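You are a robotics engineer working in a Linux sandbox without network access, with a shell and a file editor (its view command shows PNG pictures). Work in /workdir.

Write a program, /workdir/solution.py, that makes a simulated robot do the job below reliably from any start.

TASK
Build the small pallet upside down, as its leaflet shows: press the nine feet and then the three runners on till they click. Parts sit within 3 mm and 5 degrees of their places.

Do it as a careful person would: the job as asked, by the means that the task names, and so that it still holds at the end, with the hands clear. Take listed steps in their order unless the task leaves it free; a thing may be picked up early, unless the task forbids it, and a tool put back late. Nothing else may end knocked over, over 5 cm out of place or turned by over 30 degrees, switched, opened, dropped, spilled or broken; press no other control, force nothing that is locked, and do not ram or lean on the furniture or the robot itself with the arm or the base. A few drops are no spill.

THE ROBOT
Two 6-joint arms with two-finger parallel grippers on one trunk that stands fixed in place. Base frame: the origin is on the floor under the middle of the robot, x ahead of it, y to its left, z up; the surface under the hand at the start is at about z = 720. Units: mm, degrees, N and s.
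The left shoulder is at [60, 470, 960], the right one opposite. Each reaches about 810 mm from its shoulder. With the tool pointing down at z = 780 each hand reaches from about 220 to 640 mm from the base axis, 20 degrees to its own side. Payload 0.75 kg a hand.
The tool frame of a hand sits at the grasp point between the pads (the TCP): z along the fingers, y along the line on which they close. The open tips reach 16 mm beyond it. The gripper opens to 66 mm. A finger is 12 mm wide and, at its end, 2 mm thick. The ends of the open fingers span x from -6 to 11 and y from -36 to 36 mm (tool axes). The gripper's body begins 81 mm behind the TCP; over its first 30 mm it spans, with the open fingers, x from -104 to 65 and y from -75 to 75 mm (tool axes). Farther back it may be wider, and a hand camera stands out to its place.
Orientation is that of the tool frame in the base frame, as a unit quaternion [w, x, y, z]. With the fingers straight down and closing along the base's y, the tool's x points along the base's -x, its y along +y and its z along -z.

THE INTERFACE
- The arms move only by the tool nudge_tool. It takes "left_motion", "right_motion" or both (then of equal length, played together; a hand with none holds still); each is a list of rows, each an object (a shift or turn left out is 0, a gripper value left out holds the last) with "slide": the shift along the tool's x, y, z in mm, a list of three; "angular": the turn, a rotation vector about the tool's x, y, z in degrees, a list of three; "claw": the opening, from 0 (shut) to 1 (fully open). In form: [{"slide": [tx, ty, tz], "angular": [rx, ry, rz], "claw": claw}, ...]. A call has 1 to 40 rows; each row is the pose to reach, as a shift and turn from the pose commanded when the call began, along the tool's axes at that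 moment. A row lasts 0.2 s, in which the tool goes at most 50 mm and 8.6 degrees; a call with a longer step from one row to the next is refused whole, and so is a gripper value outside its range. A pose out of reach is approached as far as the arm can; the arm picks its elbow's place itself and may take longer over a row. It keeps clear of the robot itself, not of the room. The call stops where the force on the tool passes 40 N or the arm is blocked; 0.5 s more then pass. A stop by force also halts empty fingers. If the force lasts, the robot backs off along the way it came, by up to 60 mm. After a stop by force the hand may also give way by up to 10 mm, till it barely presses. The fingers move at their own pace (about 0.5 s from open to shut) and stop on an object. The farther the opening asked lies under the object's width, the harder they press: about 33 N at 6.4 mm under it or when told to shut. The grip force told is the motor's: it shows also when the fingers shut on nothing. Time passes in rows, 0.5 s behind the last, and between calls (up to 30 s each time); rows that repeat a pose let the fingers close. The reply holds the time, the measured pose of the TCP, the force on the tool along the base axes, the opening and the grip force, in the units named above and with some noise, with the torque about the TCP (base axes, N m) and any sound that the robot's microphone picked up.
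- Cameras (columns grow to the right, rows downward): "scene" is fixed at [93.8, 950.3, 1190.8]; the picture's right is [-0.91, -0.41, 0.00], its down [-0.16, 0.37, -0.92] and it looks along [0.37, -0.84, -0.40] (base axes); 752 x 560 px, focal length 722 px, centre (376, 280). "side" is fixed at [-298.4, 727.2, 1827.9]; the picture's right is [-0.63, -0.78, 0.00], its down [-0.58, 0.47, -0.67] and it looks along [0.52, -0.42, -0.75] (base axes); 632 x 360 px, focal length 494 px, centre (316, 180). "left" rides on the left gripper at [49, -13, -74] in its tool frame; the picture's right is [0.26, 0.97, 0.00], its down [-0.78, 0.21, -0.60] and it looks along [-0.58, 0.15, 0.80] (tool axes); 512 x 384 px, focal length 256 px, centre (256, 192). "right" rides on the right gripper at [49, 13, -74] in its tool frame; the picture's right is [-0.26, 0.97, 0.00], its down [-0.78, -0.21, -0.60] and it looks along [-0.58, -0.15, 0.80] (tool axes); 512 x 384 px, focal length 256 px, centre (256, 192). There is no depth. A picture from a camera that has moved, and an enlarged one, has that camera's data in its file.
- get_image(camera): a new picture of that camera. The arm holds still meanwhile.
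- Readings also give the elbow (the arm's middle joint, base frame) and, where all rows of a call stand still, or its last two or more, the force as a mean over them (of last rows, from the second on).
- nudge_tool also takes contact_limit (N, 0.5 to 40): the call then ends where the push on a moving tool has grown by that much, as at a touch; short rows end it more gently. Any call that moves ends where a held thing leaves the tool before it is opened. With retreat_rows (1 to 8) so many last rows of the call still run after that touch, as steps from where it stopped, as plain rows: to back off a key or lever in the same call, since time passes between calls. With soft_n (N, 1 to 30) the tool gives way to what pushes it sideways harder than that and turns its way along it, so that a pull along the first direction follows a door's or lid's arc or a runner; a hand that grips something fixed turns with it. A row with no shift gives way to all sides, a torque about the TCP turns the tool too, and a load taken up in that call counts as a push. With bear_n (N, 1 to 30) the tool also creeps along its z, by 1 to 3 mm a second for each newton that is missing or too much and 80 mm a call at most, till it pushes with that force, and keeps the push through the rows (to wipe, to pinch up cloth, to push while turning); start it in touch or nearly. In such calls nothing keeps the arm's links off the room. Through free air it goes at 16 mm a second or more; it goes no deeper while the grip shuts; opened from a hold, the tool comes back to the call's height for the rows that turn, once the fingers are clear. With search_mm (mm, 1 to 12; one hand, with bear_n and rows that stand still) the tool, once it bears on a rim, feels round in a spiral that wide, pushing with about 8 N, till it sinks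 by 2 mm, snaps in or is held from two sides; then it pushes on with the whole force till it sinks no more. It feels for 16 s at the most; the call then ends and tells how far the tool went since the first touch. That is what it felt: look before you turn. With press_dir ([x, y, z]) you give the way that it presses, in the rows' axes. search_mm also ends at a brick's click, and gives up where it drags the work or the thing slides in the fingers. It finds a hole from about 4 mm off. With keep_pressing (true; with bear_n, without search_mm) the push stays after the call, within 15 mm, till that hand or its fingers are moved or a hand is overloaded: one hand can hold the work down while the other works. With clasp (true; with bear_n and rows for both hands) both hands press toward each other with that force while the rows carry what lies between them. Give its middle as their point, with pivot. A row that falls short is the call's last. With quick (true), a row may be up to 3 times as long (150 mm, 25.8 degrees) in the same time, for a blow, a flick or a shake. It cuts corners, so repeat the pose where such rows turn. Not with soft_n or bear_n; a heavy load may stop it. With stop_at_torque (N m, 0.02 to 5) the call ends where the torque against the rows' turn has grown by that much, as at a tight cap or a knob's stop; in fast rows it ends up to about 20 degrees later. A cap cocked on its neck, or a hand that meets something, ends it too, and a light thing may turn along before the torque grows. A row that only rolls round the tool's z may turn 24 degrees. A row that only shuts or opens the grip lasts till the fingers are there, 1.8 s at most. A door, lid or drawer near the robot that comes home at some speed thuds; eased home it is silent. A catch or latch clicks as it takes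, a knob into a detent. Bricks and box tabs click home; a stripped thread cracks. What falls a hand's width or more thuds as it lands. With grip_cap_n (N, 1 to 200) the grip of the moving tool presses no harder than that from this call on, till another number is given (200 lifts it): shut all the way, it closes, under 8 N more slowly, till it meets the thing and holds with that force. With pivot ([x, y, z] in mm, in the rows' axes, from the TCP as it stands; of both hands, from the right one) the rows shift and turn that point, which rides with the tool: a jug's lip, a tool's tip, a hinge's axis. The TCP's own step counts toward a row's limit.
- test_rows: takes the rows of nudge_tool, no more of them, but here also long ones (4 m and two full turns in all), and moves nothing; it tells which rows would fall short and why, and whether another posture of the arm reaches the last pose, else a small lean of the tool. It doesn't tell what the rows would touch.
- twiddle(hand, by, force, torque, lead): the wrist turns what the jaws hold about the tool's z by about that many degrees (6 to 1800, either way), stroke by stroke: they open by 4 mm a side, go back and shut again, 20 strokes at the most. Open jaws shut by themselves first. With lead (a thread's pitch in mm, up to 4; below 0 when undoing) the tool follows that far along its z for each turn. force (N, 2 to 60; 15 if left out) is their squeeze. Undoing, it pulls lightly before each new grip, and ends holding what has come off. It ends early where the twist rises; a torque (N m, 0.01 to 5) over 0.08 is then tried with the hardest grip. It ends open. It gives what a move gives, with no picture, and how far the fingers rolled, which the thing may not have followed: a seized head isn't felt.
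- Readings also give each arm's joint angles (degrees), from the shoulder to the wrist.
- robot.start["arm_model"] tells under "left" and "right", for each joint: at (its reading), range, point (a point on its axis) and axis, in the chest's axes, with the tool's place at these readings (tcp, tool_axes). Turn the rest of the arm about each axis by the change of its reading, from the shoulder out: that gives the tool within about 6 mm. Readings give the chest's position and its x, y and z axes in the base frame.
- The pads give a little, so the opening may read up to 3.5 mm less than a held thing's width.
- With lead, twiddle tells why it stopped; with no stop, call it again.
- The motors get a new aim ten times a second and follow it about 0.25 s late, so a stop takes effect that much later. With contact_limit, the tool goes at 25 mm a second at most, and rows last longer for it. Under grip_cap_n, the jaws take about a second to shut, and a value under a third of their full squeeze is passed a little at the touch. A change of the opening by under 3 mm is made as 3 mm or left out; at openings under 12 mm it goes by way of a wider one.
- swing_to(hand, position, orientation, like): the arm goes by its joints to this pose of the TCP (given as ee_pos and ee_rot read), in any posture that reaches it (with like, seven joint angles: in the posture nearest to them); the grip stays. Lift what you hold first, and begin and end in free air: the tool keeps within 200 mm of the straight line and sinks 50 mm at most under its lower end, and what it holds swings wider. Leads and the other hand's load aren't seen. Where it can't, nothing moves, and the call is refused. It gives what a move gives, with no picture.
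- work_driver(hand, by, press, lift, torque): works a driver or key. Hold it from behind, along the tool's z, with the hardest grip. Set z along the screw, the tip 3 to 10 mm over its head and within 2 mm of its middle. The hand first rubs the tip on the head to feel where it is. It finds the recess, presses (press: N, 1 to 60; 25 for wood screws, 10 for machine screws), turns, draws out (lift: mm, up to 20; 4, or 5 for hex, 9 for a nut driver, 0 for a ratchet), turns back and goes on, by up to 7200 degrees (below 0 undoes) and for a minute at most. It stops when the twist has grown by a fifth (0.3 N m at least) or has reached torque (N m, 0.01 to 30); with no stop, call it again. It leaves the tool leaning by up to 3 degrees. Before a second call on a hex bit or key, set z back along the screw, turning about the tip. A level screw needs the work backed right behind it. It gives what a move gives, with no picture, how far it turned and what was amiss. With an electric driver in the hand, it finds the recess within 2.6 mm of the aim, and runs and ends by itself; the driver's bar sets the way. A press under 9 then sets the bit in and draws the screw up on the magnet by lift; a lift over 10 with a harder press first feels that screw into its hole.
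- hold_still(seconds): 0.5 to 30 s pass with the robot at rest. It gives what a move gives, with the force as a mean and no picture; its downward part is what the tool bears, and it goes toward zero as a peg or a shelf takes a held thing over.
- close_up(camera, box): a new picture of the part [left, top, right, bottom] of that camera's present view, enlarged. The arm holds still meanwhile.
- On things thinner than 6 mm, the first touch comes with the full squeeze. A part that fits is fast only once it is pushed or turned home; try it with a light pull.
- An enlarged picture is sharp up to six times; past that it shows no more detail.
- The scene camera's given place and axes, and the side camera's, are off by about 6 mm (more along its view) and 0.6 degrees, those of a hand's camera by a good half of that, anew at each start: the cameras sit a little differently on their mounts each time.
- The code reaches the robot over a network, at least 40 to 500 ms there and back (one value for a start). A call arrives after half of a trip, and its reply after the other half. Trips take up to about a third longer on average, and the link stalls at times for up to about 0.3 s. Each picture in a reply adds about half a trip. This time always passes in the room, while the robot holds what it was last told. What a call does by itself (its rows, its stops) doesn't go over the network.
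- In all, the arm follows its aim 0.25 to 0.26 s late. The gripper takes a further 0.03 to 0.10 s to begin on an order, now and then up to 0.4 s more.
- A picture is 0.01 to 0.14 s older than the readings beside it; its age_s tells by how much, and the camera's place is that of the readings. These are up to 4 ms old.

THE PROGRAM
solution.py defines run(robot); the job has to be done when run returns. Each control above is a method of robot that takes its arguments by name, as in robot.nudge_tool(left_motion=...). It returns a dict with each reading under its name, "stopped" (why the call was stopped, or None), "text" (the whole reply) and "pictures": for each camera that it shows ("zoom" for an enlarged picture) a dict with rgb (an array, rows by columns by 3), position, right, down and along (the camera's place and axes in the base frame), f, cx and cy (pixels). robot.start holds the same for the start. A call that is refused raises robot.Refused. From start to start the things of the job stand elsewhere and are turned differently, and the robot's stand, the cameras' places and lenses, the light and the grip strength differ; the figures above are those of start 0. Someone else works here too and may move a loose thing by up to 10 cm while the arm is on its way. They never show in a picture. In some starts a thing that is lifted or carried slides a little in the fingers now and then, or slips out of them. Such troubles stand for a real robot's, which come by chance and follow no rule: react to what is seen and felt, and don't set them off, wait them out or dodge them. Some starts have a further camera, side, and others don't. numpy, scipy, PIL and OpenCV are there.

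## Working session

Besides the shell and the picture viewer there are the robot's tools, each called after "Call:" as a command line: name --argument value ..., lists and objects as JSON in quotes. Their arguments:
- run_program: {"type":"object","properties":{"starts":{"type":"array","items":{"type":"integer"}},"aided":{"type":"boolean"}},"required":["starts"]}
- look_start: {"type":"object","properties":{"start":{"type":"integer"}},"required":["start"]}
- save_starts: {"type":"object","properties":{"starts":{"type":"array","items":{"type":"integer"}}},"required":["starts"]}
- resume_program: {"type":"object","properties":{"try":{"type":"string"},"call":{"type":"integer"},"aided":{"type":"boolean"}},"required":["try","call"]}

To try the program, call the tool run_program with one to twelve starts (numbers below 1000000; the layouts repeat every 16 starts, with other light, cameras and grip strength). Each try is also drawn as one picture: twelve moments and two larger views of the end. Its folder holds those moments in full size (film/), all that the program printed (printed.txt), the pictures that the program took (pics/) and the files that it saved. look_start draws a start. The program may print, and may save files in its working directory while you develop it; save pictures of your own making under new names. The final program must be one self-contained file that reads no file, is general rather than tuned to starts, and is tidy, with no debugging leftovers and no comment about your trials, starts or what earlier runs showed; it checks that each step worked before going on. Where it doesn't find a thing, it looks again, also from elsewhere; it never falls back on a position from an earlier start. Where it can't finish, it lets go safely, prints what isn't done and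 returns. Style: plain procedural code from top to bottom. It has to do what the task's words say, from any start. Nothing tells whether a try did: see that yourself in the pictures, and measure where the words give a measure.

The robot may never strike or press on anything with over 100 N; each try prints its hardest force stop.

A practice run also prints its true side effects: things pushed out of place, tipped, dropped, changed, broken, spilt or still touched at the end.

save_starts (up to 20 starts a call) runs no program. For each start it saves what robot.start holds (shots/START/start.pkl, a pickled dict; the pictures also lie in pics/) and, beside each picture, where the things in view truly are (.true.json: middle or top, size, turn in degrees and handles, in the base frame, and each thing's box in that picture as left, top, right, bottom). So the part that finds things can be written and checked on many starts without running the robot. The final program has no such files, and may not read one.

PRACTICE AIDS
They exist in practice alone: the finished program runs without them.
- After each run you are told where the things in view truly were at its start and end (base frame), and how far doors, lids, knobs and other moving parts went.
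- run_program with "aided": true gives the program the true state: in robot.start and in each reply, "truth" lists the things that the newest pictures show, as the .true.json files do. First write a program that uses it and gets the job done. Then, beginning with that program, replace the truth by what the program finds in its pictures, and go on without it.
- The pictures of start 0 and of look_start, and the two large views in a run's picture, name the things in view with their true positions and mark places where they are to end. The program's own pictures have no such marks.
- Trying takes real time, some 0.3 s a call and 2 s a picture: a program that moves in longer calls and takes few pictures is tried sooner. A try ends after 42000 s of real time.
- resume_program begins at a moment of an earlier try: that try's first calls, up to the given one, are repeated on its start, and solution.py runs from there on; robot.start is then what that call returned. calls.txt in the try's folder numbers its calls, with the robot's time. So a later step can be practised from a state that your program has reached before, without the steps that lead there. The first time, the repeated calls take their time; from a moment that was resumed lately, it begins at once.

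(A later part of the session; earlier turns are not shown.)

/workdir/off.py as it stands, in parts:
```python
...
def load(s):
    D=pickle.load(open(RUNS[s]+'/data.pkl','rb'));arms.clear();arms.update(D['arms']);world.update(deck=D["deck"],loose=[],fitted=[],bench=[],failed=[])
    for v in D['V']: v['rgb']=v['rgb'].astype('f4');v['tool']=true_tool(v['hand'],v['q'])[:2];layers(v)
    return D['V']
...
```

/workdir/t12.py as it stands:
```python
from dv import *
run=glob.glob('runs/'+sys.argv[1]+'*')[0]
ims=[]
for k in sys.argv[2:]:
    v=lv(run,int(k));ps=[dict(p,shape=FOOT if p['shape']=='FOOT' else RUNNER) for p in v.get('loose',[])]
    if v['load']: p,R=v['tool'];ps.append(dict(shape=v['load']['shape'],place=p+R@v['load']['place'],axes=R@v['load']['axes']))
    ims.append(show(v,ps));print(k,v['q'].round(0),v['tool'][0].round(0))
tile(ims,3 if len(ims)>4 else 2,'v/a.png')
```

Call:
run_program --starts '[200,201,202,203,204,205,206,207]'

```text
start 200: the program ran to its end; ended at 588 s after 389 calls; force stops 0; side effects: none; picture: runs/030_start200/film.png
truly, at the start (base frame, mm): pallet deck middle [445.0, 80.0, 733.0], turned -90.0 degrees; pallet foot middle [377.0, 512.0, 756.0], turned -96.0 degrees; pallet foot middle [369.0, 437.0, 756.0], turned -96.0 degrees; pallet foot middle [361.0, 361.0, 756.0], turned -96.0 degrees; pallet foot middle [465.0, 502.0, 756.0], turned -96.0 degrees; pallet foot middle [456.0, 427.0, 756.0], turned -96.0 degrees; pallet foot middle [448.0, 351.0, 756.0], turned -96.0 degrees; pallet foot middle [552.0, 492.0, 756.0], turned -96.0 degrees; pallet foot middle [544.0, 417.0, 756.0], turned -96.0 degrees; pallet foot middle [535.0, 341.0, 756.0], turned -96.0 degrees; pallet runner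 middle [443.0, -187.0, 737.0], turned -88.0 degrees; pallet runner middle [446.0, -265.0, 737.0], turned -88.0 degrees; pallet runner middle [449.0, -343.0, 737.0], turned -88.0 degrees; foot tray middle [456.0, 427.0, 725.0], turned -96.0 degrees; runner tray middle [446.0, -265.0, 724.0], turned -88.0 degrees
truly, at the end (base frame, mm): pallet deck middle [445.0, 82.0, 733.0], turned -90.0 degrees; pallet foot middle [564.0, 249.0, 766.0], turned -127.0 degrees; pallet foot middle [563.0, 81.0, 766.0], turned 164.0 degrees; pallet foot middle [563.0, -87.0, 766.0], turned 164.0 degrees; pallet foot middle [446.0, 250.0, 766.0], turned -136.0 degrees; pallet foot middle [445.0, 82.0, 766.0], turned -176.0 degrees; pallet foot middle [445.0, -86.0, 766.0], turned 113.0 degrees; pallet foot middle [328.0, 250.0, 766.0], turned -137.0 degrees; pallet foot middle [327.0, 82.0, 766.0], turned 173.0 degrees; pallet foot middle [327.0, -86.0, 766.0], turned 174.0 degrees; pallet runner middle [446.0, 250.0, 799.0], turned -90.0 degrees; pallet runner middle [445.0, 82.0, 799.0], turned -90.0 degrees; pallet runner middle [445.0, -86.0, 799.0], turned -90.0 degrees; foot tray middle [457.0, 427.0, 725.0], turned -96.0 degrees; runner tray middle [446.0, -265.0, 724.0], turned -88.0 degrees; left full carton flap middle [534.0, -605.0, 1122.0], turned to 243.0 degrees (shut 0.0, open 190.0)
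truly, parts that move: left full carton flap turns from 0 (shut) to 190 (open) degrees: 243 at the start, 243 to 243 on the way, 243 at the end; barcode reader clear key slides from 0 (shut) to 2 (open) mm: -0 at the start, -0 to -0 on the way, -0 at the end; barcode reader power key slides from 0 (shut) to 2 (open) mm: -0 at the start, -0 to -0 on the way, -0 at the end
The pallet is built.

start 201: the program ran to its end; ended at 810 s after 524 calls; force stops 1, the hardest at 40 N; side effects: none; picture: runs/030_start201/film.png
truly, at the start (base frame, mm): pallet deck middle [482.0, 125.0, 733.0], turned -89.0 degrees; pallet foot middle [392.0, 546.0, 756.0], turned -90.0 degrees; pallet foot middle [392.0, 470.0, 756.0], turned -90.0 degrees; pallet foot middle [392.0, 394.0, 756.0], turned -90.0 degrees; pallet foot middle [480.0, 546.0, 756.0], turned -90.0 degrees; pallet foot middle [480.0, 470.0, 756.0], turned -90.0 degrees; pallet foot middle [480.0, 394.0, 756.0], turned -90.0 degrees; pallet foot middle [568.0, 546.0, 756.0], turned -90.0 degrees; pallet foot middle [568.0, 470.0, 756.0], turned -90.0 degrees; pallet foot middle [658.0, 453.0, 743.0], turned 137.0 degrees; pallet runner middle [459.0, -148.0, 737.0], turned -86.0 degrees; pallet runner middle [465.0, -226.0, 737.0], turned -86.0 degrees; pallet runner middle [471.0, -304.0, 737.0], turned -86.0 degrees; foot tray middle [480.0, 470.0, 725.0], turned -90.0 degrees; runner tray middle [465.0, -226.0, 724.0], turned -86.0 degrees
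truly, at the end (base frame, mm): pallet deck middle [484.0, 127.0, 733.0], turned -89.0 degrees; pallet foot middle [599.0, 297.0, 766.0], turned -120.0 degrees; pallet foot middle [602.0, 129.0, 766.0], turned -179.0 degrees; pallet foot middle [605.0, -39.0, 766.0], turned -78.0 degrees; pallet foot middle [484.0, 127.0, 766.0], turned -139.0 degrees; pallet foot middle [487.0, -41.0, 766.0], turned 132.0 degrees; pallet foot middle [366.0, 125.0, 766.0], turned -117.0 degrees; pallet foot middle [369.0, -43.0, 766.0], turned -159.0 degrees; pallet foot middle [481.0, 295.0, 766.0], turned -150.0 degrees; pallet foot middle [363.0, 293.0, 766.0], turned -71.0 degrees; pallet runner middle [481.0, 295.0, 799.0], turned -89.0 degrees; pallet runner middle [484.0, 127.0, 799.0], turned -89.0 degrees; pallet runner middle [487.0, -41.0, 799.0], turned -89.0 degrees; foot tray middle [480.0, 470.0, 725.0], turned -90.0 degrees; left full carton flap middle [584.0, -555.0, 1122.0], turned to 243.0 degrees (shut 0.0, open 190.0); runner tray middle [465.0, -226.0, 724.0], turned -86.0 degrees
truly, parts that move: left full carton flap turns from 0 (shut) to 190 (open) degrees: 243 at the start, 243 to 243 on the way, 243 at the end; barcode reader clear key slides from 0 (shut) to 2 (open) mm: -0 at the start, -0 to -0 on the way, -0 at the end
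trying again: a part has moved
trying again: a part is not where it was
trying again: the left arm was stopped on its way
The pallet is built.

start 202: the program ran to its end; ended at 758 s after 483 calls; force stops 0; side effects: none; picture: runs/030_start202/film.png
truly, at the start (base frame, mm): pallet deck middle [514.0, -26.0, 733.0], turned -91.0 degrees; pallet foot middle [442.0, 396.0, 756.0], turned -90.0 degrees; pallet foot middle [442.0, 320.0, 756.0], turned -90.0 degrees; pallet foot middle [442.0, 244.0, 756.0], turned -90.0 degrees; pallet foot middle [530.0, 396.0, 756.0], turned -90.0 degrees; pallet foot middle [530.0, 320.0, 756.0], turned -90.0 degrees; pallet foot middle [530.0, 244.0, 756.0], turned -90.0 degrees; pallet foot middle [618.0, 396.0, 756.0], turned -90.0 degrees; pallet foot middle [618.0, 320.0, 756.0], turned -90.0 degrees; pallet foot middle [727.0, 358.0, 743.0], turned 142.0 degrees; pallet runner middle [556.0, -318.0, 737.0], turned -101.0 degrees; pallet runner middle [541.0, -395.0, 737.0], turned -101.0 degrees; pallet runner middle [526.0, -471.0, 737.0], turned -101.0 degrees; barcode reader power key middle [430.0, 662.0, 763.0], slid to -0.0 (shut 0.0, open 2.0); barcode reader clear key middle [416.0, 638.0, 763.0], slid to -0.0 (shut 0.0, open 2.0); barcode reader middle [440.0, 640.0, 742.0], turned -30.0 degrees
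truly, at the end (base frame, mm): pallet deck middle [517.0, -24.0, 733.0], turned -90.0 degrees; pallet foot middle [635.0, -25.0, 766.0], turned -161.0 degrees; pallet foot middle [633.0, -193.0, 766.0], turned -111.0 degrees; pallet foot middle [636.0, 143.0, 766.0], turned -137.0 degrees; pallet foot middle [518.0, 144.0, 766.0], turned -110.0 degrees; pallet foot middle [517.0, -24.0, 766.0], turned -170.0 degrees; pallet foot middle [515.0, -192.0, 766.0], turned -110.0 degrees; pallet foot middle [399.0, -23.0, 766.0], turned -141.0 degrees; pallet foot middle [397.0, -191.0, 766.0], turned -59.0 degrees; pallet foot middle [400.0, 145.0, 766.0], turned -111.0 degrees; pallet runner middle [518.0, 144.0, 799.0], turned -90.0 degrees; pallet runner middle [517.0, -24.0, 799.0], turned -90.0 degrees; pallet runner middle [515.0, -192.0, 799.0], turned -90.0 degrees; barcode reader clear key middle [416.0, 638.0, 763.0], slid to -0.0 (shut 0.0, open 2.0); runner tray middle [541.0, -395.0, 724.0], turned -101.0 degrees; foot tray middle [530.0, 320.0, 725.0], turned -90.0 degrees
truly, parts that move: barcode reader power key slides from 0 (shut) to 2 (open) mm: -0 at the start, -0 to -0 on the way, -0 at the end; barcode reader clear key slides from 0 (shut) to 2 (open) mm: -0 at the start, -0 to -0 on the way, -0 at the end; left full carton flap turns from 0 (shut) to 190 (open) degrees: 243 at the start, 243 to 243 on the way, 243 at the end
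trying again: a part has moved
The pallet is built.

start 203: the program ran to its end; ended at 809 s after 491 calls; force stops 0; side effects: none; picture: runs/030_start203/film.png
truly, at the start (base frame, mm): pallet deck middle [466.0, -23.0, 733.0], turned -89.0 degrees; pallet foot middle [382.0, 402.0, 756.0], turned -90.0 degrees; pallet foot middle [383.0, 326.0, 756.0], turned -90.0 degrees; pallet foot middle [383.0, 250.0, 756.0], turned -90.0 degrees; pallet foot middle [470.0, 402.0, 756.0], turned -90.0 degrees; pallet foot middle [471.0, 326.0, 756.0], turned -90.0 degrees; pallet foot middle [471.0, 250.0, 756.0], turned -90.0 degrees; pallet foot middle [577.0, 410.0, 747.0], turned -171.0 degrees; pallet foot middle [559.0, 327.0, 756.0], turned -90.0 degrees; pallet foot middle [643.0, 307.0, 743.0], turned 134.0 degrees; pallet runner middle [507.0, -295.0, 737.0], turned -82.0 degrees; pallet runner middle [518.0, -373.0, 737.0], turned -82.0 degrees; pallet runner middle [528.0, -450.0, 737.0], turned -82.0 degrees; foot tray middle [471.0, 326.0, 725.0], turned -90.0 degrees; runner tray middle [518.0, -373.0, 724.0], turned -82.0 degrees
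truly, at the end (base frame, mm): pallet deck middle [467.0, -22.0, 733.0], turned -89.0 degrees; pallet foot middle [582.0, 147.0, 766.0], turned -60.0 degrees; pallet foot middle [585.0, -21.0, 766.0], turned -100.0 degrees; pallet foot middle [587.0, -189.0, 766.0], turned -119.0 degrees; pallet foot middle [464.0, 146.0, 766.0], turned -120.0 degrees; pallet foot middle [467.0, -22.0, 766.0], turned -80.0 degrees; pallet foot middle [469.0, -190.0, 766.0], turned -110.0 degrees; pallet foot middle [349.0, -24.0, 766.0], turned 11.0 degrees; pallet foot middle [351.0, -192.0, 766.0], turned -131.0 degrees; pallet foot middle [346.0, 144.0, 766.0], turned 13.0 degrees; pallet runner middle [464.0, 146.0, 799.0], turned -89.0 degrees; pallet runner middle [467.0, -22.0, 799.0], turned -89.0 degrees; pallet runner middle [469.0, -190.0, 799.0], turned -89.0 degrees; foot tray middle [471.0, 326.0, 725.0], turned -90.0 degrees; runner tray middle [518.0, -373.0, 724.0], turned -82.0 degrees; barcode reader middle [390.0, 640.0, 742.0], turned -30.0 degrees
truly, parts that move: left full carton flap turns from 0 (shut) to 190 (open) degrees: 243 at the start, 243 to 243 on the way, 243 at the end; barcode reader clear key slides from 0 (shut) to 2 (open) mm: -0 at the start, -0 to -0 on the way, -0 at the end
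trying again: a part doesn't click into its seat
trying again: a part slipped from the right hand
The pallet is built.

start 204: the program ran to its end; ended at 334 s after 193 calls; force stops 4, the hardest at 44 N; side effects: none; picture: runs/030_start204/film.png
truly, at the start (base frame, mm): pallet deck middle [492.0, -32.0, 733.0], turned -90.0 degrees; pallet foot middle [392.0, 396.0, 756.0], turned -90.0 degrees; pallet foot middle [392.0, 320.0, 756.0], turned -90.0 degrees; pallet foot middle [392.0, 244.0, 756.0], turned -90.0 degrees; pallet foot middle [480.0, 396.0, 756.0], turned -90.0 degrees; pallet foot middle [480.0, 320.0, 756.0], turned -90.0 degrees; pallet foot middle [480.0, 244.0, 756.0], turned -90.0 degrees; pallet foot middle [568.0, 396.0, 756.0], turned -90.0 degrees; pallet foot middle [565.0, 334.0, 747.0], turned 131.0 degrees; pallet foot middle [698.0, 191.0, 743.0], turned 120.0 degrees; pallet runner middle [458.0, -303.0, 737.0], turned -90.0 degrees; pallet runner middle [458.0, -381.0, 737.0], turned -90.0 degrees; pallet runner middle [458.0, -459.0, 737.0], turned -90.0 degrees; foot tray middle [480.0, 320.0, 725.0], turned -90.0 degrees; runner tray middle [458.0, -381.0, 724.0], turned -90.0 degrees
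truly, at the end (base frame, mm): pallet deck middle [492.0, -32.0, 733.0], turned -90.0 degrees; pallet foot middle [390.0, 393.0, 756.0], turned -90.0 degrees; pallet foot middle [374.0, 299.0, 747.0], turned -68.0 degrees; pallet foot middle [611.0, -199.0, 766.0], turned -109.0 degrees; pallet foot middle [478.0, 394.0, 756.0], turned -90.0 degrees; pallet foot middle [478.0, 318.0, 756.0], turned -90.0 degrees; pallet foot middle [478.0, 242.0, 756.0], turned -90.0 degrees; pallet foot middle [566.0, 395.0, 756.0], turned -90.0 degrees; pallet foot middle [562.0, 333.0, 747.0], turned 131.0 degrees; pallet foot middle [698.0, 191.0, 743.0], turned 120.0 degrees; pallet runner middle [458.0, -303.0, 737.0], turned -90.0 degrees; pallet runner middle [458.0, -381.0, 737.0], turned -90.0 degrees; pallet runner middle [458.0, -459.0, 737.0], turned -90.0 degrees; runner tray middle [458.0, -381.0, 724.0], turned -90.0 degrees; foot tray middle [478.0, 318.0, 725.0], turned -90.0 degrees; barcode reader middle [390.0, 640.0, 742.0], turned -30.0 degrees
truly, parts that move: left full carton flap turns from 0 (shut) to 190 (open) degrees: 243 at the start, 243 to 243 on the way, 243 at the end; barcode reader clear key slides from 0 (shut) to 2 (open) mm: -0 at the start, -0 to -0 on the way, -0 at the end
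trying again: something is in the way of the left hand
trying again: something is in the way of the left hand
trying again: the left arm was stopped on its way
trying again: the left arm was stopped on its way
trying again: something is in the way of the left hand
trying again: the left arm was stopped on its way
trying again: the left arm was stopped on its way
trying again: something is in the way of the left hand
trying again: something is in the way of the left hand
trying again: a part has been put back
Not finished (no part could be pressed into the next seat): 8 feet and 3 runners are not pressed on.

start 205: the program ran to its end; ended at 571 s after 391 calls; force stops 0; side effects: none; picture: runs/030_start205/film.png
truly, at the start (base frame, mm): pallet deck middle [452.0, 77.0, 733.0], turned -89.0 degrees; pallet foot middle [342.0, 496.0, 756.0], turned -90.0 degrees; pallet foot middle [342.0, 420.0, 756.0], turned -90.0 degrees; pallet foot middle [342.0, 344.0, 756.0], turned -90.0 degrees; pallet foot middle [430.0, 496.0, 756.0], turned -90.0 degrees; pallet foot middle [430.0, 420.0, 756.0], turned -90.0 degrees; pallet foot middle [430.0, 344.0, 756.0], turned -90.0 degrees; pallet foot middle [518.0, 496.0, 756.0], turned -90.0 degrees; pallet foot middle [518.0, 420.0, 756.0], turned -90.0 degrees; pallet foot middle [518.0, 344.0, 756.0], turned -90.0 degrees; pallet runner middle [470.0, -214.0, 737.0], turned -103.0 degrees; pallet runner middle [453.0, -290.0, 737.0], turned -103.0 degrees; pallet runner middle [435.0, -366.0, 737.0], turned -103.0 degrees; foot tray middle [430.0, 420.0, 725.0], turned -90.0 degrees; pallet leaflet middle [750.0, 134.0, 853.0], turned -96.0 degrees
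truly, at the end (base frame, mm): pallet deck middle [453.0, 76.0, 733.0], turned -89.0 degrees; pallet foot middle [567.0, 247.0, 766.0], turned -39.0 degrees; pallet foot middle [571.0, 79.0, 766.0], turned 162.0 degrees; pallet foot middle [574.0, -89.0, 766.0], turned 152.0 degrees; pallet foot middle [449.0, 244.0, 766.0], turned -120.0 degrees; pallet foot middle [453.0, 76.0, 766.0], turned -89.0 degrees; pallet foot middle [456.0, -91.0, 766.0], turned 111.0 degrees; pallet foot middle [331.0, 242.0, 766.0], turned -130.0 degrees; pallet foot middle [335.0, 74.0, 766.0], turned -99.0 degrees; pallet foot middle [338.0, -94.0, 766.0], turned -109.0 degrees; pallet runner middle [449.0, 244.0, 799.0], turned -89.0 degrees; pallet runner middle [453.0, 76.0, 799.0], turned -89.0 degrees; pallet runner middle [456.0, -91.0, 799.0], turned -89.0 degrees; foot tray middle [430.0, 420.0, 725.0], turned -90.0 degrees; runner tray middle [453.0, -290.0, 724.0], turned -103.0 degrees; left full carton flap middle [534.0, -605.0, 1122.0], turned to 243.0 degrees (shut 0.0, open 190.0)
truly, parts that move: left full carton flap turns from 0 (shut) to 190 (open) degrees: 243 at the start, 243 to 243 on the way, 243 at the end; barcode reader clear key slides from 0 (shut) to 2 (open) mm: -0 at the start, -0 to -0 on the way, -0 at the end
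The pallet is built.

start 206: the program ran to its end; ended at 792 s after 461 calls; force stops 0; side effects: none; picture: runs/030_start206/film.png
truly, at the start (base frame, mm): pallet deck middle [445.0, 80.0, 733.0], turned -90.0 degrees; pallet foot middle [341.0, 500.0, 756.0], turned -93.0 degrees; pallet foot middle [338.0, 424.0, 756.0], turned -93.0 degrees; pallet foot middle [334.0, 348.0, 756.0], turned -93.0 degrees; pallet foot middle [429.0, 496.0, 756.0], turned -93.0 degrees; pallet foot middle [426.0, 420.0, 756.0], turned -93.0 degrees; pallet foot middle [422.0, 344.0, 756.0], turned -93.0 degrees; pallet foot middle [517.0, 492.0, 756.0], turned -93.0 degrees; pallet foot middle [514.0, 416.0, 756.0], turned -93.0 degrees; pallet foot middle [607.0, 381.0, 743.0], turned 49.0 degrees; pallet runner middle [408.0, -178.0, 737.0], turned -90.0 degrees; pallet runner middle [408.0, -256.0, 737.0], turned -90.0 degrees; pallet runner middle [408.0, -334.0, 737.0], turned -90.0 degrees; foot tray middle [426.0, 420.0, 725.0], turned -93.0 degrees; pallet leaflet middle [750.0, 103.0, 853.0], turned -89.0 degrees; runner tray middle [408.0, -256.0, 724.0], turned -90.0 degrees
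truly, at the end (base frame, mm): pallet deck middle [444.0, 81.0, 733.0], turned -90.0 degrees; pallet foot middle [326.0, 80.0, 766.0], turned 156.0 degrees; pallet foot middle [562.0, 82.0, 766.0], turned -34.0 degrees; pallet foot middle [563.0, -86.0, 766.0], turned -55.0 degrees; pallet foot middle [444.0, 81.0, 766.0], turned -144.0 degrees; pallet foot middle [445.0, -87.0, 766.0], turned 106.0 degrees; pallet foot middle [561.0, 250.0, 766.0], turned -74.0 degrees; pallet foot middle [327.0, -88.0, 766.0], turned -164.0 degrees; pallet foot middle [443.0, 249.0, 766.0], turned -74.0 degrees; pallet foot middle [325.0, 248.0, 766.0], turned -118.0 degrees; pallet runner middle [443.0, 249.0, 799.0], turned -90.0 degrees; pallet runner middle [444.0, 81.0, 799.0], turned -90.0 degrees; pallet runner middle [445.0, -87.0, 799.0], turned -90.0 degrees; foot tray middle [426.0, 420.0, 725.0], turned -93.0 degrees; runner tray middle [408.0, -256.0, 724.0], turned -90.0 degrees; left full carton flap middle [534.0, -605.0, 1122.0], turned to 243.0 degrees (shut 0.0, open 190.0)
truly, parts that move: left full carton flap turns from 0 (shut) to 190 (open) degrees: 243 at the start, 243 to 243 on the way, 243 at the end; barcode reader clear key slides from 0 (shut) to 2 (open) mm: -0 at the start, -0 to -0 on the way, -0 at the end
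trying again: a part has moved
The pallet is built.

start 207: the program ran to its end; ended at 776 s after 498 calls; force stops 0; side effects: none; picture: runs/030_start207/film.png
truly, at the start (base frame, mm): pallet deck middle [497.0, 80.0, 733.0], turned -90.0 degrees; pallet foot middle [395.0, 486.0, 756.0], turned -90.0 degrees; pallet foot middle [396.0, 410.0, 756.0], turned -90.0 degrees; pallet foot middle [396.0, 334.0, 756.0], turned -90.0 degrees; pallet foot middle [483.0, 486.0, 756.0], turned -90.0 degrees; pallet foot middle [484.0, 410.0, 756.0], turned -90.0 degrees; pallet foot middle [484.0, 334.0, 756.0], turned -90.0 degrees; pallet foot middle [591.0, 487.0, 749.0], turned -64.0 degrees; pallet foot middle [572.0, 410.0, 756.0], turned -90.0 degrees; pallet foot middle [655.0, 354.0, 743.0], turned 58.0 degrees; pallet runner middle [468.0, -211.0, 737.0], turned -89.0 degrees; pallet runner middle [469.0, -289.0, 737.0], turned -89.0 degrees; pallet runner middle [470.0, -367.0, 737.0], turned -89.0 degrees; foot tray middle [484.0, 410.0, 725.0], turned -90.0 degrees; runner tray middle [469.0, -289.0, 724.0], turned -89.0 degrees; pallet leaflet middle [800.0, 110.0, 853.0], turned -90.0 degrees
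truly, at the end (base frame, mm): pallet deck middle [499.0, 79.0, 733.0], turned -90.0 degrees; pallet foot middle [616.0, 248.0, 766.0], turned -159.0 degrees; pallet foot middle [617.0, 80.0, 766.0], turned 131.0 degrees; pallet foot middle [618.0, -88.0, 766.0], turned -107.0 degrees; pallet foot middle [498.0, 247.0, 766.0], turned -119.0 degrees; pallet foot middle [499.0, 79.0, 766.0], turned -78.0 degrees; pallet foot middle [500.0, -89.0, 766.0], turned -96.0 degrees; pallet foot middle [381.0, 79.0, 766.0], turned -87.0 degrees; pallet foot middle [382.0, -89.0, 766.0], turned -169.0 degrees; pallet foot middle [380.0, 247.0, 766.0], turned 132.0 degrees; pallet runner middle [498.0, 247.0, 799.0], turned -90.0 degrees; pallet runner middle [499.0, 79.0, 799.0], turned -90.0 degrees; pallet runner middle [500.0, -89.0, 799.0], turned -90.0 degrees; foot tray middle [484.0, 410.0, 725.0], turned -90.0 degrees; runner tray middle [469.0, -289.0, 724.0], turned -89.0 degrees; left full carton flap middle [584.0, -605.0, 1122.0], turned to 243.0 degrees (shut 0.0, open 190.0)
truly, parts that move: left full carton flap turns from 0 (shut) to 190 (open) degrees: 243 at the start, 243 to 243 on the way, 243 at the end; barcode reader clear key slides from 0 (shut) to 2 (open) mm: -0 at the start, -0 to -0 on the way, -0 at the end
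trying again: a part has moved
The pallet is built.
```

```bash
cd /workdir && cut -c1-260 runs/030_start204/log.txt | head -120
```

```text
calibrated left [ 0.   0.1  0.1 -1.6  0.5 -0.9  1.3  0.5  2.6  0.2 -0.   0.  -0.   0.  -0.8  0.3 -0.3 -0.1] [495.1 -26.8   0.7]
calibrated right [-0.2  0.1  0.3  2.1 -0.4  0.1 -1.3  0.6  2.5 -0.2  0.2 -0.   6.5  0.5  0.3 -0.1 -0.3 -0.1] [495.1 -26.8   0.7]
   spring [-0.5  0.4  0.2]
survey views 18 24 expected 9 ['[701. 198. 743.] t95 0.92', '[481. 249. 758.] t0 0.85', '[567. 402. 757.] t0 0.84', '[480. 325. 758.] t0 0.84', '[391. 400. 757.] t0 0.82', '[392. 248. 758.] t0 0.79', '[392. 324. 757.] t0 0.78', '[565. 340. 748.] t94 0.76', '[4
t=109.8 call~53 SEAT 0 left [392.4 248.3 757.6] -> [-59.1  63.  762. ] seat=False cost 32 tilt 10 cpu 0.8
   inspect 24 [-0.1 -0.2 -0.3] 0.74 
   refit [24, 25] [ 0.2  0.1 -0.1] 0.80
   refit [25] [0.1 0.1 0.1] 0.75
   settle 1 [-0.9 -1.7  0.1  0.  -0.  -0.3] q [ 32.  25. 117.   9.  28. -23.] reach 367
   took 44.4 [ 5.9  0.  13.4]
   load 26 [-1.2 -0.2 -0.1] [-0.5 -0.   0.1] 0.79
   deck True [0.  0.3 0. ] (220, 81, 0.99)
   settle 1 [-0.6 -0.2 -0.8  0.1  0.1 -0.2] q [49. 47. 64.  3. 58. -0.] reach 542
   load 27 [ 0.  -0.2  0. ] [-0.5  0.   0.1] 0.79
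   deck True [-0.1 -0.1  0. ] (195, 81, 0.99)
   settle 1 [ 0.4  0.8 -1.3 -0.2 -0.   0.3] q [49. 49. 65.  4. 55. -0.] reach 540
   lined 
   spring [1.7 0.2 3.5]
   let go at [0.5 0.2 1. ] 
t=154.0 call~71 SEAT 0 right [435.1  35.7 762. ] -> [ 118.4 -168.   766. ] seat=True cost 9 tilt 20 cpu 0.1
   inspect 28 [ 1.  -0.2  0.9] 0.76 
   refit [28, 29] [-0.2  0.   0.1] 0.84
   refit [29] [-0.1  0.1 -0.1] 0.79
   settle 1 [ 1.6 -0.1 -1.3 -0.2  0.1 -0.1] q [54. 56. 56. -4. 48.  5.] reach 558
   took 44.5 [ 7.9 -0.  10.9]
   load 30 [-0.4 -0.4  0.7] [ 0.2 -0.  -0.1] 0.78
   deck True [-0.2 -0.3 -0.1] (90, 50, 1.0)
   settle 1 [ 0.5  0.   0.8  0.  -0.1 -0.1] q [26. 50. 61.  0. 49. -6.] reach 549
   load 31 [ 0.1 -0.  -0.1] [ 0.2 -0.  -0.1] 0.70
   deck True [-0.1 -0.7  0.2] (55, 25, 1.0)
   settle 1 [-0.1  0.6 -0.4  0.3 -0.1  0.1] q [26. 51. 62.  1. 47. -7.] reach 548
   lined 
   press 11 h 2.3 before [-0.3 -0.4  3. ] after [ 0.2  0.   2.3 -0.1 -0.1  0. ] [-8.8, -5.9, 7.3]
      >> 90 ['heard: snap']
   press 17 h 1.0 before [0.2 0.  2.3] after [ 0.1 -0.   1.  -0.1 -0.2 -0. ] [-5.0, -3.2, 9.7]
   spring [ 0.9  0.8 -0.3]
   let go at [-0.1 -0.1  1.2] 
   refit [32] [-0.3  0.1  1.5] 0.72
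t=192.4 call~94 SEAT 1 left [392.  324.3 757.4] -> [-59.1 105.  762. ] seat=False cost 67 tilt 10 cpu 0.8
   inspect 33 [-0.2 -0.   0.3] 0.79 
   refit [33, 34] [-0.1  0.  -0. ] 0.83
   refit [34] [-0.1 -0.  -0.1] 0.76
   settle 1 [-1.9 -0.2 -0.1 -0.1  0.1 -0.2] q [ 21.  21. 125.  14.  25. -39.] reach 332
   took 44.4 [ 2.2  0.  13.2]
   load 35 [-10.5  -1.    0.6] [ -0.1 -17.9   0.1] 0.41
   deck True [ 0.8  1.  -0.1] (206, 101, 0.99)
   settle 1 [ 0.7 -0.3 -0.2 -0.1  0.1  0. ] q [46. 41. 76.  3. 53. -3.] reach 511
   load 36 [-11.5  -0.7   0.7] [ -0.  -11.3   0. ] 0.51
   deck True [-0.2  0.  -0.1] (150, 74, 0.93)
!!! MISHAP something is in the way of the left hand call~ 112 view 36 t 222.8
   load 37 [ 4.2  1.3 -7.5] [-0.7  3.1 -0. ] 0.54
   deck True [ 0.1 -0.   0. ] (147, 74, 0.95)
   settle 1 [ 0.8 -0.6  2.3 -0.1  0.1  0.3] q [46. 46. 68.  3. 65. -3.] reach 533
   load 38 [ 0.2  0.3 -1. ] [-0.  0.  0.] 0.51
   deck True [-0.1 -0.2 -0. ] (130, 52, 0.92)
!!! MISHAP something is in the way of the left hand call~ 119 view 38 t 231.8
   load 39 [-7.6  0.2  2.3] [ 0.  -1.3  0. ] 0.53
   settle 1 [ 0.7  0.4 -0.1 -0.   0.1 -0.1] q [ 22.  18. 120.   3.  42. -28.] reach 353
   load 40 [ 1.7  0.2 -8.2] [ 0.1 12.1 -0. ] 0.47
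      >> 126 ['stopped in row 3 (left hand): the force on the tool passed its limit at 41 N (the readings are from after the stop); the commanded pose is now the mea']
!!! MISHAP the left arm was stopped on its way call~ 126 view 40 t 242.9
   load 41 [-0.2  0.2 18.3] [ 0.  17.5  0. ] 0.32
   settle 1 [ 0.   1.5  0.7  0.3  0.1 -0.2] q [ 31.  18. 124. -18.  32.  78.] reach 334
   load 42 [ 2.5 -0.6  8.4] [ 0.2 14.  -0.1] 0.34
      >> 133 ['stopped in row 3 (left hand): the force on the tool passed its limit at 44 N (the readings are from after the stop); the commanded pose is now the mea']
!!! MISHAP the left arm was stopped on its way call~ 133 view 42 t 254.8
   load 43 [ -5.9  -0.2 -14.4] [ -0.  -19.1   0. ] 0.34
   settle 1 [-1.   0.1 -0.2 -0.1  0.2  0.4] q [ 31.  18. 124. -18.  32.  78.] reach 334
   load 44 [ 8.1 -0.5  6. ] [ 0.5 -3.6 -0. ] 0.33
!!! MISHAP something is in the way of the left hand call~ 140 view 44 t 263.6
   load 45 [ 1.2  0.  -5.2] [ 0.1  2.2 -0. ] 0.14
   settle 1 [-0.5  0.6 -0.5  0.1  0.1  0.2] q [ 31.  18. 124. -18.  32.  78.] reach 334
   load 46 [10.2 -0.5  0.8] [ 0.  -8.8 -0. ] 0.33
      >> 149 ['stopped in row 2 (left hand): the force on the tool passed its limit at 40 N (the readings are from after the stop); the commanded pose is now the mea']
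!!! MISHAP the left arm was stopped on its way call~ 149 view 46 t 275.1
   travel miss 14 bias 1.5 left
   load 47 [ 5.8 -0.6 10.3] [-0.2  9.4  0.1] 0.16
   settle 1 [-1.   0.4 -2.8 -0.   0.1  0.3] q [ 31.  19. 125. -18.  32.  79.] reach 334
   load 48 [11.3 -0.5 -0.7] [  0.3 -14.9  -0.1] 0.33
      >> 158 ['stopped in row 2 (left hand): the force on the tool passed its limit at 40 N (the readings are from after the stop); the commanded pose is now the mea']
!!! MISHAP the left arm was stopped on its way call~ 158 view 48 t 286.7
   travel miss 16 bias 1.7 left
   load 49 [13.3  0.7  1.1] [-0.3 25.3  0.2] 0.26
   settle 1 [-1.6  0.1 -4.   0.1  0.6 -0. ] q [ 31.  19. 124. -18.  32.  78.] reach 334
   load 50 [12.6  0.2 -2.5] [ 0. -5.  0.] 0.29
!!! MISHAP something is in the way of the left hand call~ 167 view 50 t 297.9
   load 51 [ 6.2  0.  14.5] [-0.2 20.5  0.1] 0.21
   settle 1 [ 0.3  0.  -0.4 -0.  -0.   0.2] q [ 31.  18. 124. -18.  32.  78.] reach 334
   load 52 [ 7.6 -0.5  2.7] [ 0.1 -6.   0. ] 0.28
!!! MISHAP something is in the way of the left hand call~ 176 view 52 t 309.3
   load 53 [ 7.6  0.  14.7] [-0. 19.  0.] 0.22
   settle 1 [-0.3  1.1  0.1 -0.1 -0.  -0. ] q [ 31.  18. 125. -18.  32.  78.] reach 334
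   load 54 [12.2 -0.7  0.2] [-0.3 -7.4  0. ] 0.31
   settle 3 [ 2.6 -0.6  2.3 -0.3 -0.5  0.3] q [ 31.  21. 124. -20.  29.  81.] reach 333
   lined 
   spring [16.6  5.4 13.4]
   let go at [9.  0.2 9.9] 
!!! MISHAP a part has been put back call~ 189 view 54 t 327.2
   spring [ 0.3  0.1 -0.4]
```

View /workdir/runs/030_start204/film.png

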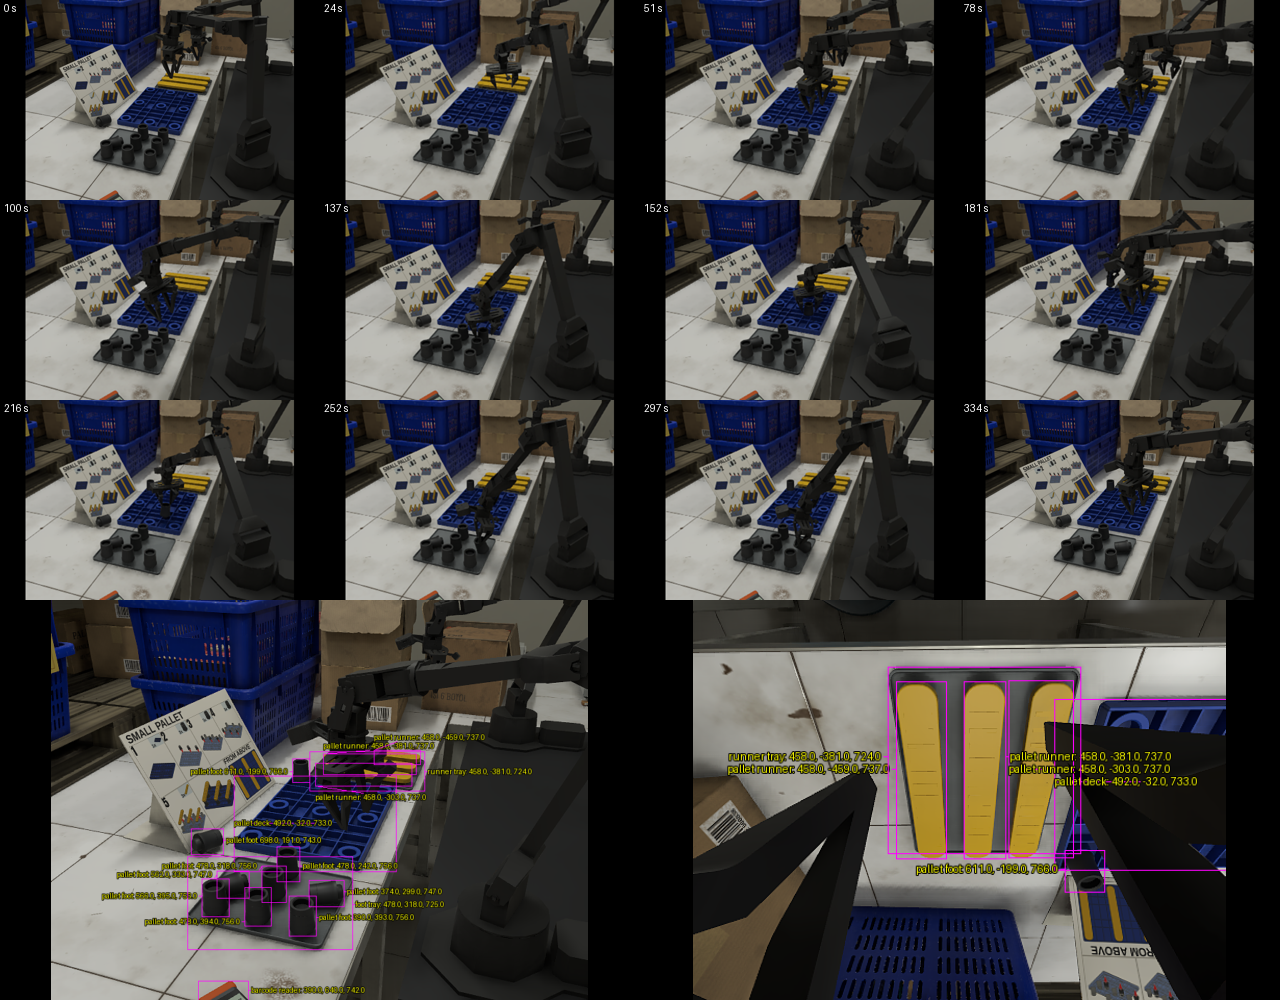

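```bash
cd /workdir && python t12.py 030_start204 26 35 36 37 39 41
```

```text
26 [49. 44. 60.  1. 65.  1.] [440.  34. 862.]
35 [46. 37. 73.  1. 60. -1.] [435.  80. 862.]
36 [46. 41. 76.  3. 53. -3.] [436.  77. 813.]
37 [46. 43. 62.  2. 76. -2.] [430.  88. 863.]
39 [ 22.  10. 116.   5.  52. -28.] [387. 327. 865.]
41 [ 31.   8. 122. -14.  45.  72.] [382. 323. 861.]
```

View /workdir/v/a.png

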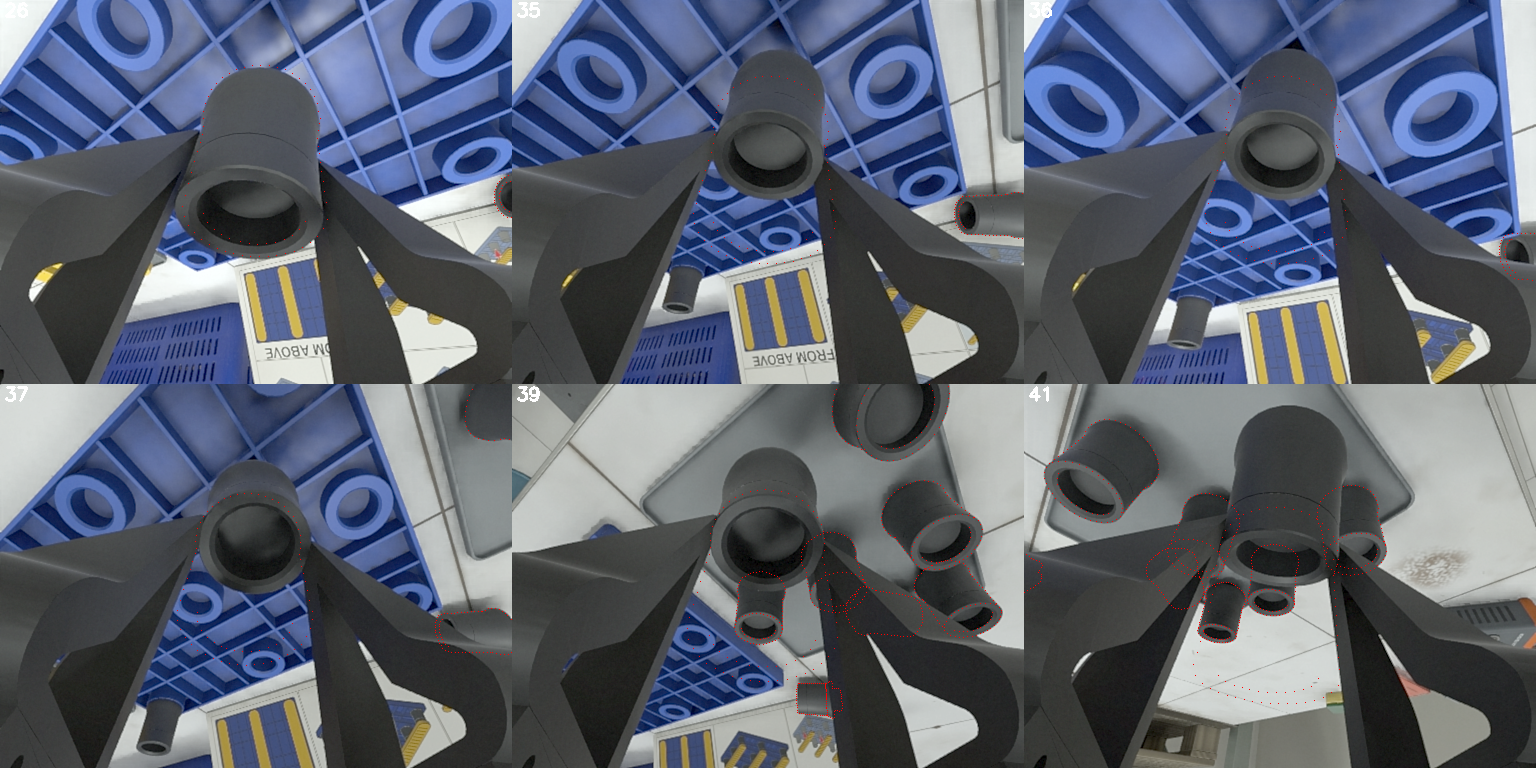

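```bash
cd /workdir && python - <<'E'
import re,glob,numpy as np
S={'F':[],'R':[]}
for f in sorted(glob.glob('runs/01[5-9]*/log.txt')+glob.glob('runs/020*/log.txt')+glob.glob('runs/030*/log.txt')):
    kind=None
    for l in open(f):
        if l.startswith('   took'): kind='F' if float(l.split()[1])<46 else 'R'
        m=re.match(r'   load (\d+) \[(.*?)\] \[(.*?)\] (\S+)',l)
        if m:
            d=np.array(m[2].split(),float);r=np.array(m[3].split(),float);s=float(m[4]);S[kind].append(s)
            if (np.abs(d).max()>5 or np.abs(r).max()>6 or s<0.56) and '204' not in f: print(f[5:18],kind,m[1],d,r,s)
for k in S: print(k,len(S[k]),np.percentile(S[k],[2,5,10,25,50,90]))
E
grep -n -B14 -A14 "stopped in row" runs/030_start201/log.txt | cut -c1-250
```

```text
015_start1/lo F 78 [-0.8 -0.3 -0.3] [ 0.1 -0.  -0.1] 0.55
015_start1/lo R 111 [1.4 0.8 7.4] [-0.1 -0.3  0. ] 0.77
018_start0/lo F 73 [ -2.2  -0.4 -12.5] [ 0.1 -4.  -0.2] 0.38
018_start0/lo F 74 [ -0.7  -0.3 -13.1] [-0.  -8.4  0.2] 0.45
018_start4/lo F 59 [ 1.7 -0.1  6. ] [-0.2 -2.   0. ] 0.79
018_start4/lo R 110 [ 1.  -0.3  5.5] [-0.2 -0.4  0.3] 0.81
019_start24/l F 35 [ 0.1 -0.7  5.2] [0.3 0.4 0.1] 0.8
019_start24/l R 95 [ 1.2 -0.1  6.9] [-0.4 -0.5  0.3] 0.84
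020_start108/ F 86 [ 2.5 -0.2 -5.6] [-0.1 -7.1  1.3] 0.71
030_start205/ F 50 [ 2.  -0.4  6.3] [-1.2 -2.   0.3] 0.79
030_start207/ F 90 [ 0.3 -0.5 -0.7] [ 0.1 -0.1  0.1] 0.54
030_start207/ F 91 [ 0.   0.  -0.2] [ 0.  -0.1  0.1] 0.55
F 807 [0.4524 0.633  0.696  0.73   0.76   0.79  ]
R 273 [0.65  0.686 0.71  0.75  0.79  0.83 ]
163-   load 73 [ 0.3 -0.  -0.8] [-0.  -0.   0.1] 0.73
164-   settle 1 [-1.2  0.9 -0.1  0.2  0.2  0.1] q [ 12.  44.  85. -24.  77. -37.] reach 486
165-   load 74 [ 0.  -0.  -0.1] [ 0.  -0.1 -0. ] 0.75
166-   settle 1 [ 0.  -0.  -0.6 -0.  -0.1 -0. ] q [ 12.  46.  84. -24.  74. -36.] reach 486
167-   lined 
168-   spring [-0.1 -0.4 -0.2]
169-   let go at [ 1.6 -0.5  1.5] 
170-t=419.6 call~261 SEAT 7 left [476.8 474.4 747. ] -> [476.8 474.4 756. ] seat=False cost 26 tilt 50 cpu 0.2
171-!!! MISHAP a part is not where it was call~ 263 view 75 t 424.4
172-survey views 76 82 expected 2 ['[496. 483. 748.] t94 0.93', '[658. 457. 743.] t93 0.90']
173-t=436.2 call~275 SEAT 7 left [496.3 483.3 748. ] -> [476.8 474.4 756. ] seat=False cost 26 tilt 50 cpu 0.2
174-   inspect 82 [ 0.2 -0.1 -0.7] 0.77 
175-   refit [82, 83] [-0.5  0.1  1.2] 0.84
176-   refit [83] [-0.1  0.1  0.1] 0.79
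177:      >> 281 ['stopped in row 4 (left hand): the force on the tool passed its limit at 40 N (the readings are from after the stop); the commanded pose is now the mea']
178-!!! MISHAP the left arm was stopped on its way call~ 281 view 83 t 458.7
179-   spring [0.  0.1 0. ]
180-survey views 84 90 expected 2 ['[659. 457. 743.] t93 0.93', '[496. 483. 749.] t94 0.91']
181-t=474.7 call~295 SEAT 7 left [496.3 482.9 748.5] -> [406.2 473.9 747. ] seat=False cost 26 tilt 90 cpu 0.8
182-   inspect 90 [ 0.4 -0.1 -0.9] 0.79 
183-   refit [90, 91] [-0.4  0.1  0.6] 0.88
184-   refit [91] [-0.2  0.2  0.3] 0.82
185-   settle 1 [-0.3  0.4 -0.4 -0.1 -0.1  0.1] q [  1.  38.  96.  -4.  47. -60.] reach 446
186-   took 43.2 [7.4 0.  1. ]
187-   load 92 [ 0.6 -0.2 -0.9] [-0.  -0.  -0.1] 0.74
188-   settle 1 [ 0.3 -0.3  0.9 -0.  -0.2 -0.4] q [ -1.  23. 117.   1.  43.  -1.] reach 365
189-   load 93 [ 0.1 -0.  -0.1] [-0.  -0.  -0.1] 0.75
190-   settle 1 [ 0.3  0.2 -0.4  0.  -0.1  0.2] q [ -1.  26. 117.   1.  40.  -1.] reach 365
191-   lined 
```

```bash
cd /workdir && sed -n 150,163p runs/030_start201/log.txt | cut -c1-220; python t12.py 030_start201 74 75 82 83 84 91; python - <<'E'
import pickle
for k in (82,83,91):
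    v=pickle.load(open(f'/workdir/runs/030_start201/v{k:03d}.pkl','rb'));print(k,v['width'],v['q'].round(0),v['tool'][0].round(1),v['tool'][1].round(2).tolist(),[(p['place'].round(0),p['axes'][:,2].round(2)) for p in v['loose']])
E
sed -n 275,290p runs/030_start201/calls.txt; cat dv.py
```

```text
   lined 
   press 11 h 2.0 before [-0.2  0.   2.2] after [ 0.4 -0.7  2.  -0.1 -0.1 -0. ] [0.6, -0.9, 7.7]
      >> 239 ['heard: snap']
   press 17 h 0.6 before [ 0.4 -0.7  2. ] after [ 0.2 -0.3  0.6 -0.1 -0.3 -0. ] [1.5, -3.6, 7.5]
   spring [ 0.   0.  -0.1]
   let go at [-0.3 -0.2  0.8] 
   refit [70] [ 0.1 -0.4  0.5] 0.69
t=386.5 call~243 SEAT 7 left [389.1 397.5 759.8] -> [476.8 474.4 747. ] seat=False cost 44 tilt 70 cpu 1.0
   inspect 71 [ 9.4  1.2 -0.7] 0.54 
   refit [71, 72] [ 4.1  0.1 -2.4] 0.82
   refit [72] [ 0.6  1.5 -0.3] 0.72
   settle 1 [ 0.9 -0.8  0.7 -0.2  0.   0.2] q [ 41.  40. 120. -68.  65. 159.] reach 351
   took 44.1 [7.2 0.  5.8]
   load 73 [ 0.3 -0.  -0.8] [-0.  -0.   0.1] 0.73
74 [ 11.  43.  85. -24.  76. -38.] [480. 468. 785.]
75 [ -1.  15. 111.   1.  49.  -0.] [455. 473. 859.]
82 [ -2.  18. 106.   1.  50.  -1.] [475. 482. 860.]
83 [ 17.  55.  63. -30.  93. -40.] [525. 434. 799.]
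84 [ 17.  -0. 114.   0.  82.   1.] [328. 388. 948.]
91 [  1.  32.  95.  -4.  55. -59.] [502. 472. 804.]
82 66.0 [ -2.  18. 106.   1.  50.  -1.] [475.  482.3 859.6] [[-1.0, -0.03, 0.1], [-0.03, 1.0, -0.0], [-0.1, -0.0, -1.0]] [(array([496., 483., 748.]), array([ 0.45, -0.89, -0.07])), (array([658., 457., 743.]), array([ 0.42,  0.91, -0.05]))]
83 66.0 [ 17.  55.  63. -30.  93. -40.] [525.2 433.5 798.5] [[-0.33, 0.9, -0.28], [0.66, 0.43, 0.62], [0.68, 0.02, -0.74]] [(array([497., 483., 747.]), array([ 0.44, -0.89, -0.08])), (array([658., 457., 743.]), array([ 0.42,  0.91, -0.05]))]
91 59.1 [  1.  32.  95.  -4.  55. -59.] [501.9 472.3 804.5] [[-0.45, 0.89, -0.04], [0.89, 0.45, 0.07], [0.08, -0.0, -1.0]] [(array([659., 457., 743.]), array([ 0.41,  0.91, -0.05])), (array([497., 483., 748.]), array([ 0.45, -0.89, -0.08]))]
275 436.2 s get_image
276 450.7 s nudge_tool
277 450.7 s get_image
278 455.6 s nudge_tool
279 456.7 s nudge_tool
280 456.7 s get_image
281 458.7 s nudge_tool
282 459.8 s nudge_tool
283 461.2 s nudge_tool
284 464.6 s nudge_tool
285 464.6 s get_image
286 466.8 s nudge_tool
287 466.9 s get_image
288 468.7 s nudge_tool
289 468.8 s get_image
290 470.6 s nudge_tool
import pickle,sys,glob,time
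exec(open('src/core.py').read()+open('src/see.py').read()+open('src/job.py').read())
from vis import tile
np.set_printoptions(precision=2,suppress=True,linewidth=170)
def lv(run,k):
    v=pickle.load(open(f'{run}/v{k:03d}.pkl','rb'));v['rgb']=cv2.imdecode(v['jpg'],1).astype('f4');v['k']=k
    world['deck']=v['deck']
    if v.get('load'): v['load']['shape']=FOOT if v['load']['shape']=='FOOT' else RUNNER
    return layers(v)
def show(v,fits=(),k=1,gamma=.6,deck=None):
    im=(255*(v['rgb']/255.)**gamma).astype('u1')
    im=cv2.resize(im,None,fx=k,fy=k,interpolation=cv2.INTER_CUBIC)
    def dots(p,col,vv=v):
        for u in project(vv,p)[0]:
            if abs(u).max()<2000: cv2.circle(im,tuple(np.round((u+.5)*k-.5).astype(int).tolist()),1 if k>1 else 0,col,-1)
    for f in fits: dots(edge_marks(v,f['shape'],f['place'],f['axes'])[0],(255,0,0))
    if deck is not None:
        d=v['deck'];dots(DECK_MARKS[0]@about_z(d[2]).T+[d[0],d[1],0],(255,255,0),deck)
    cv2.putText(im,str(v['k']),(4,16),0,.6,(255,255,255),2)
    return im
if __name__=='__main__':
    run=glob.glob('runs/'+sys.argv[1]+'*')[0]
    ims=[show(lv(run,int(k))) for k in sys.argv[2:]]
    tile(ims,3 if len(ims)>4 else 2,'v/a.png')
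```

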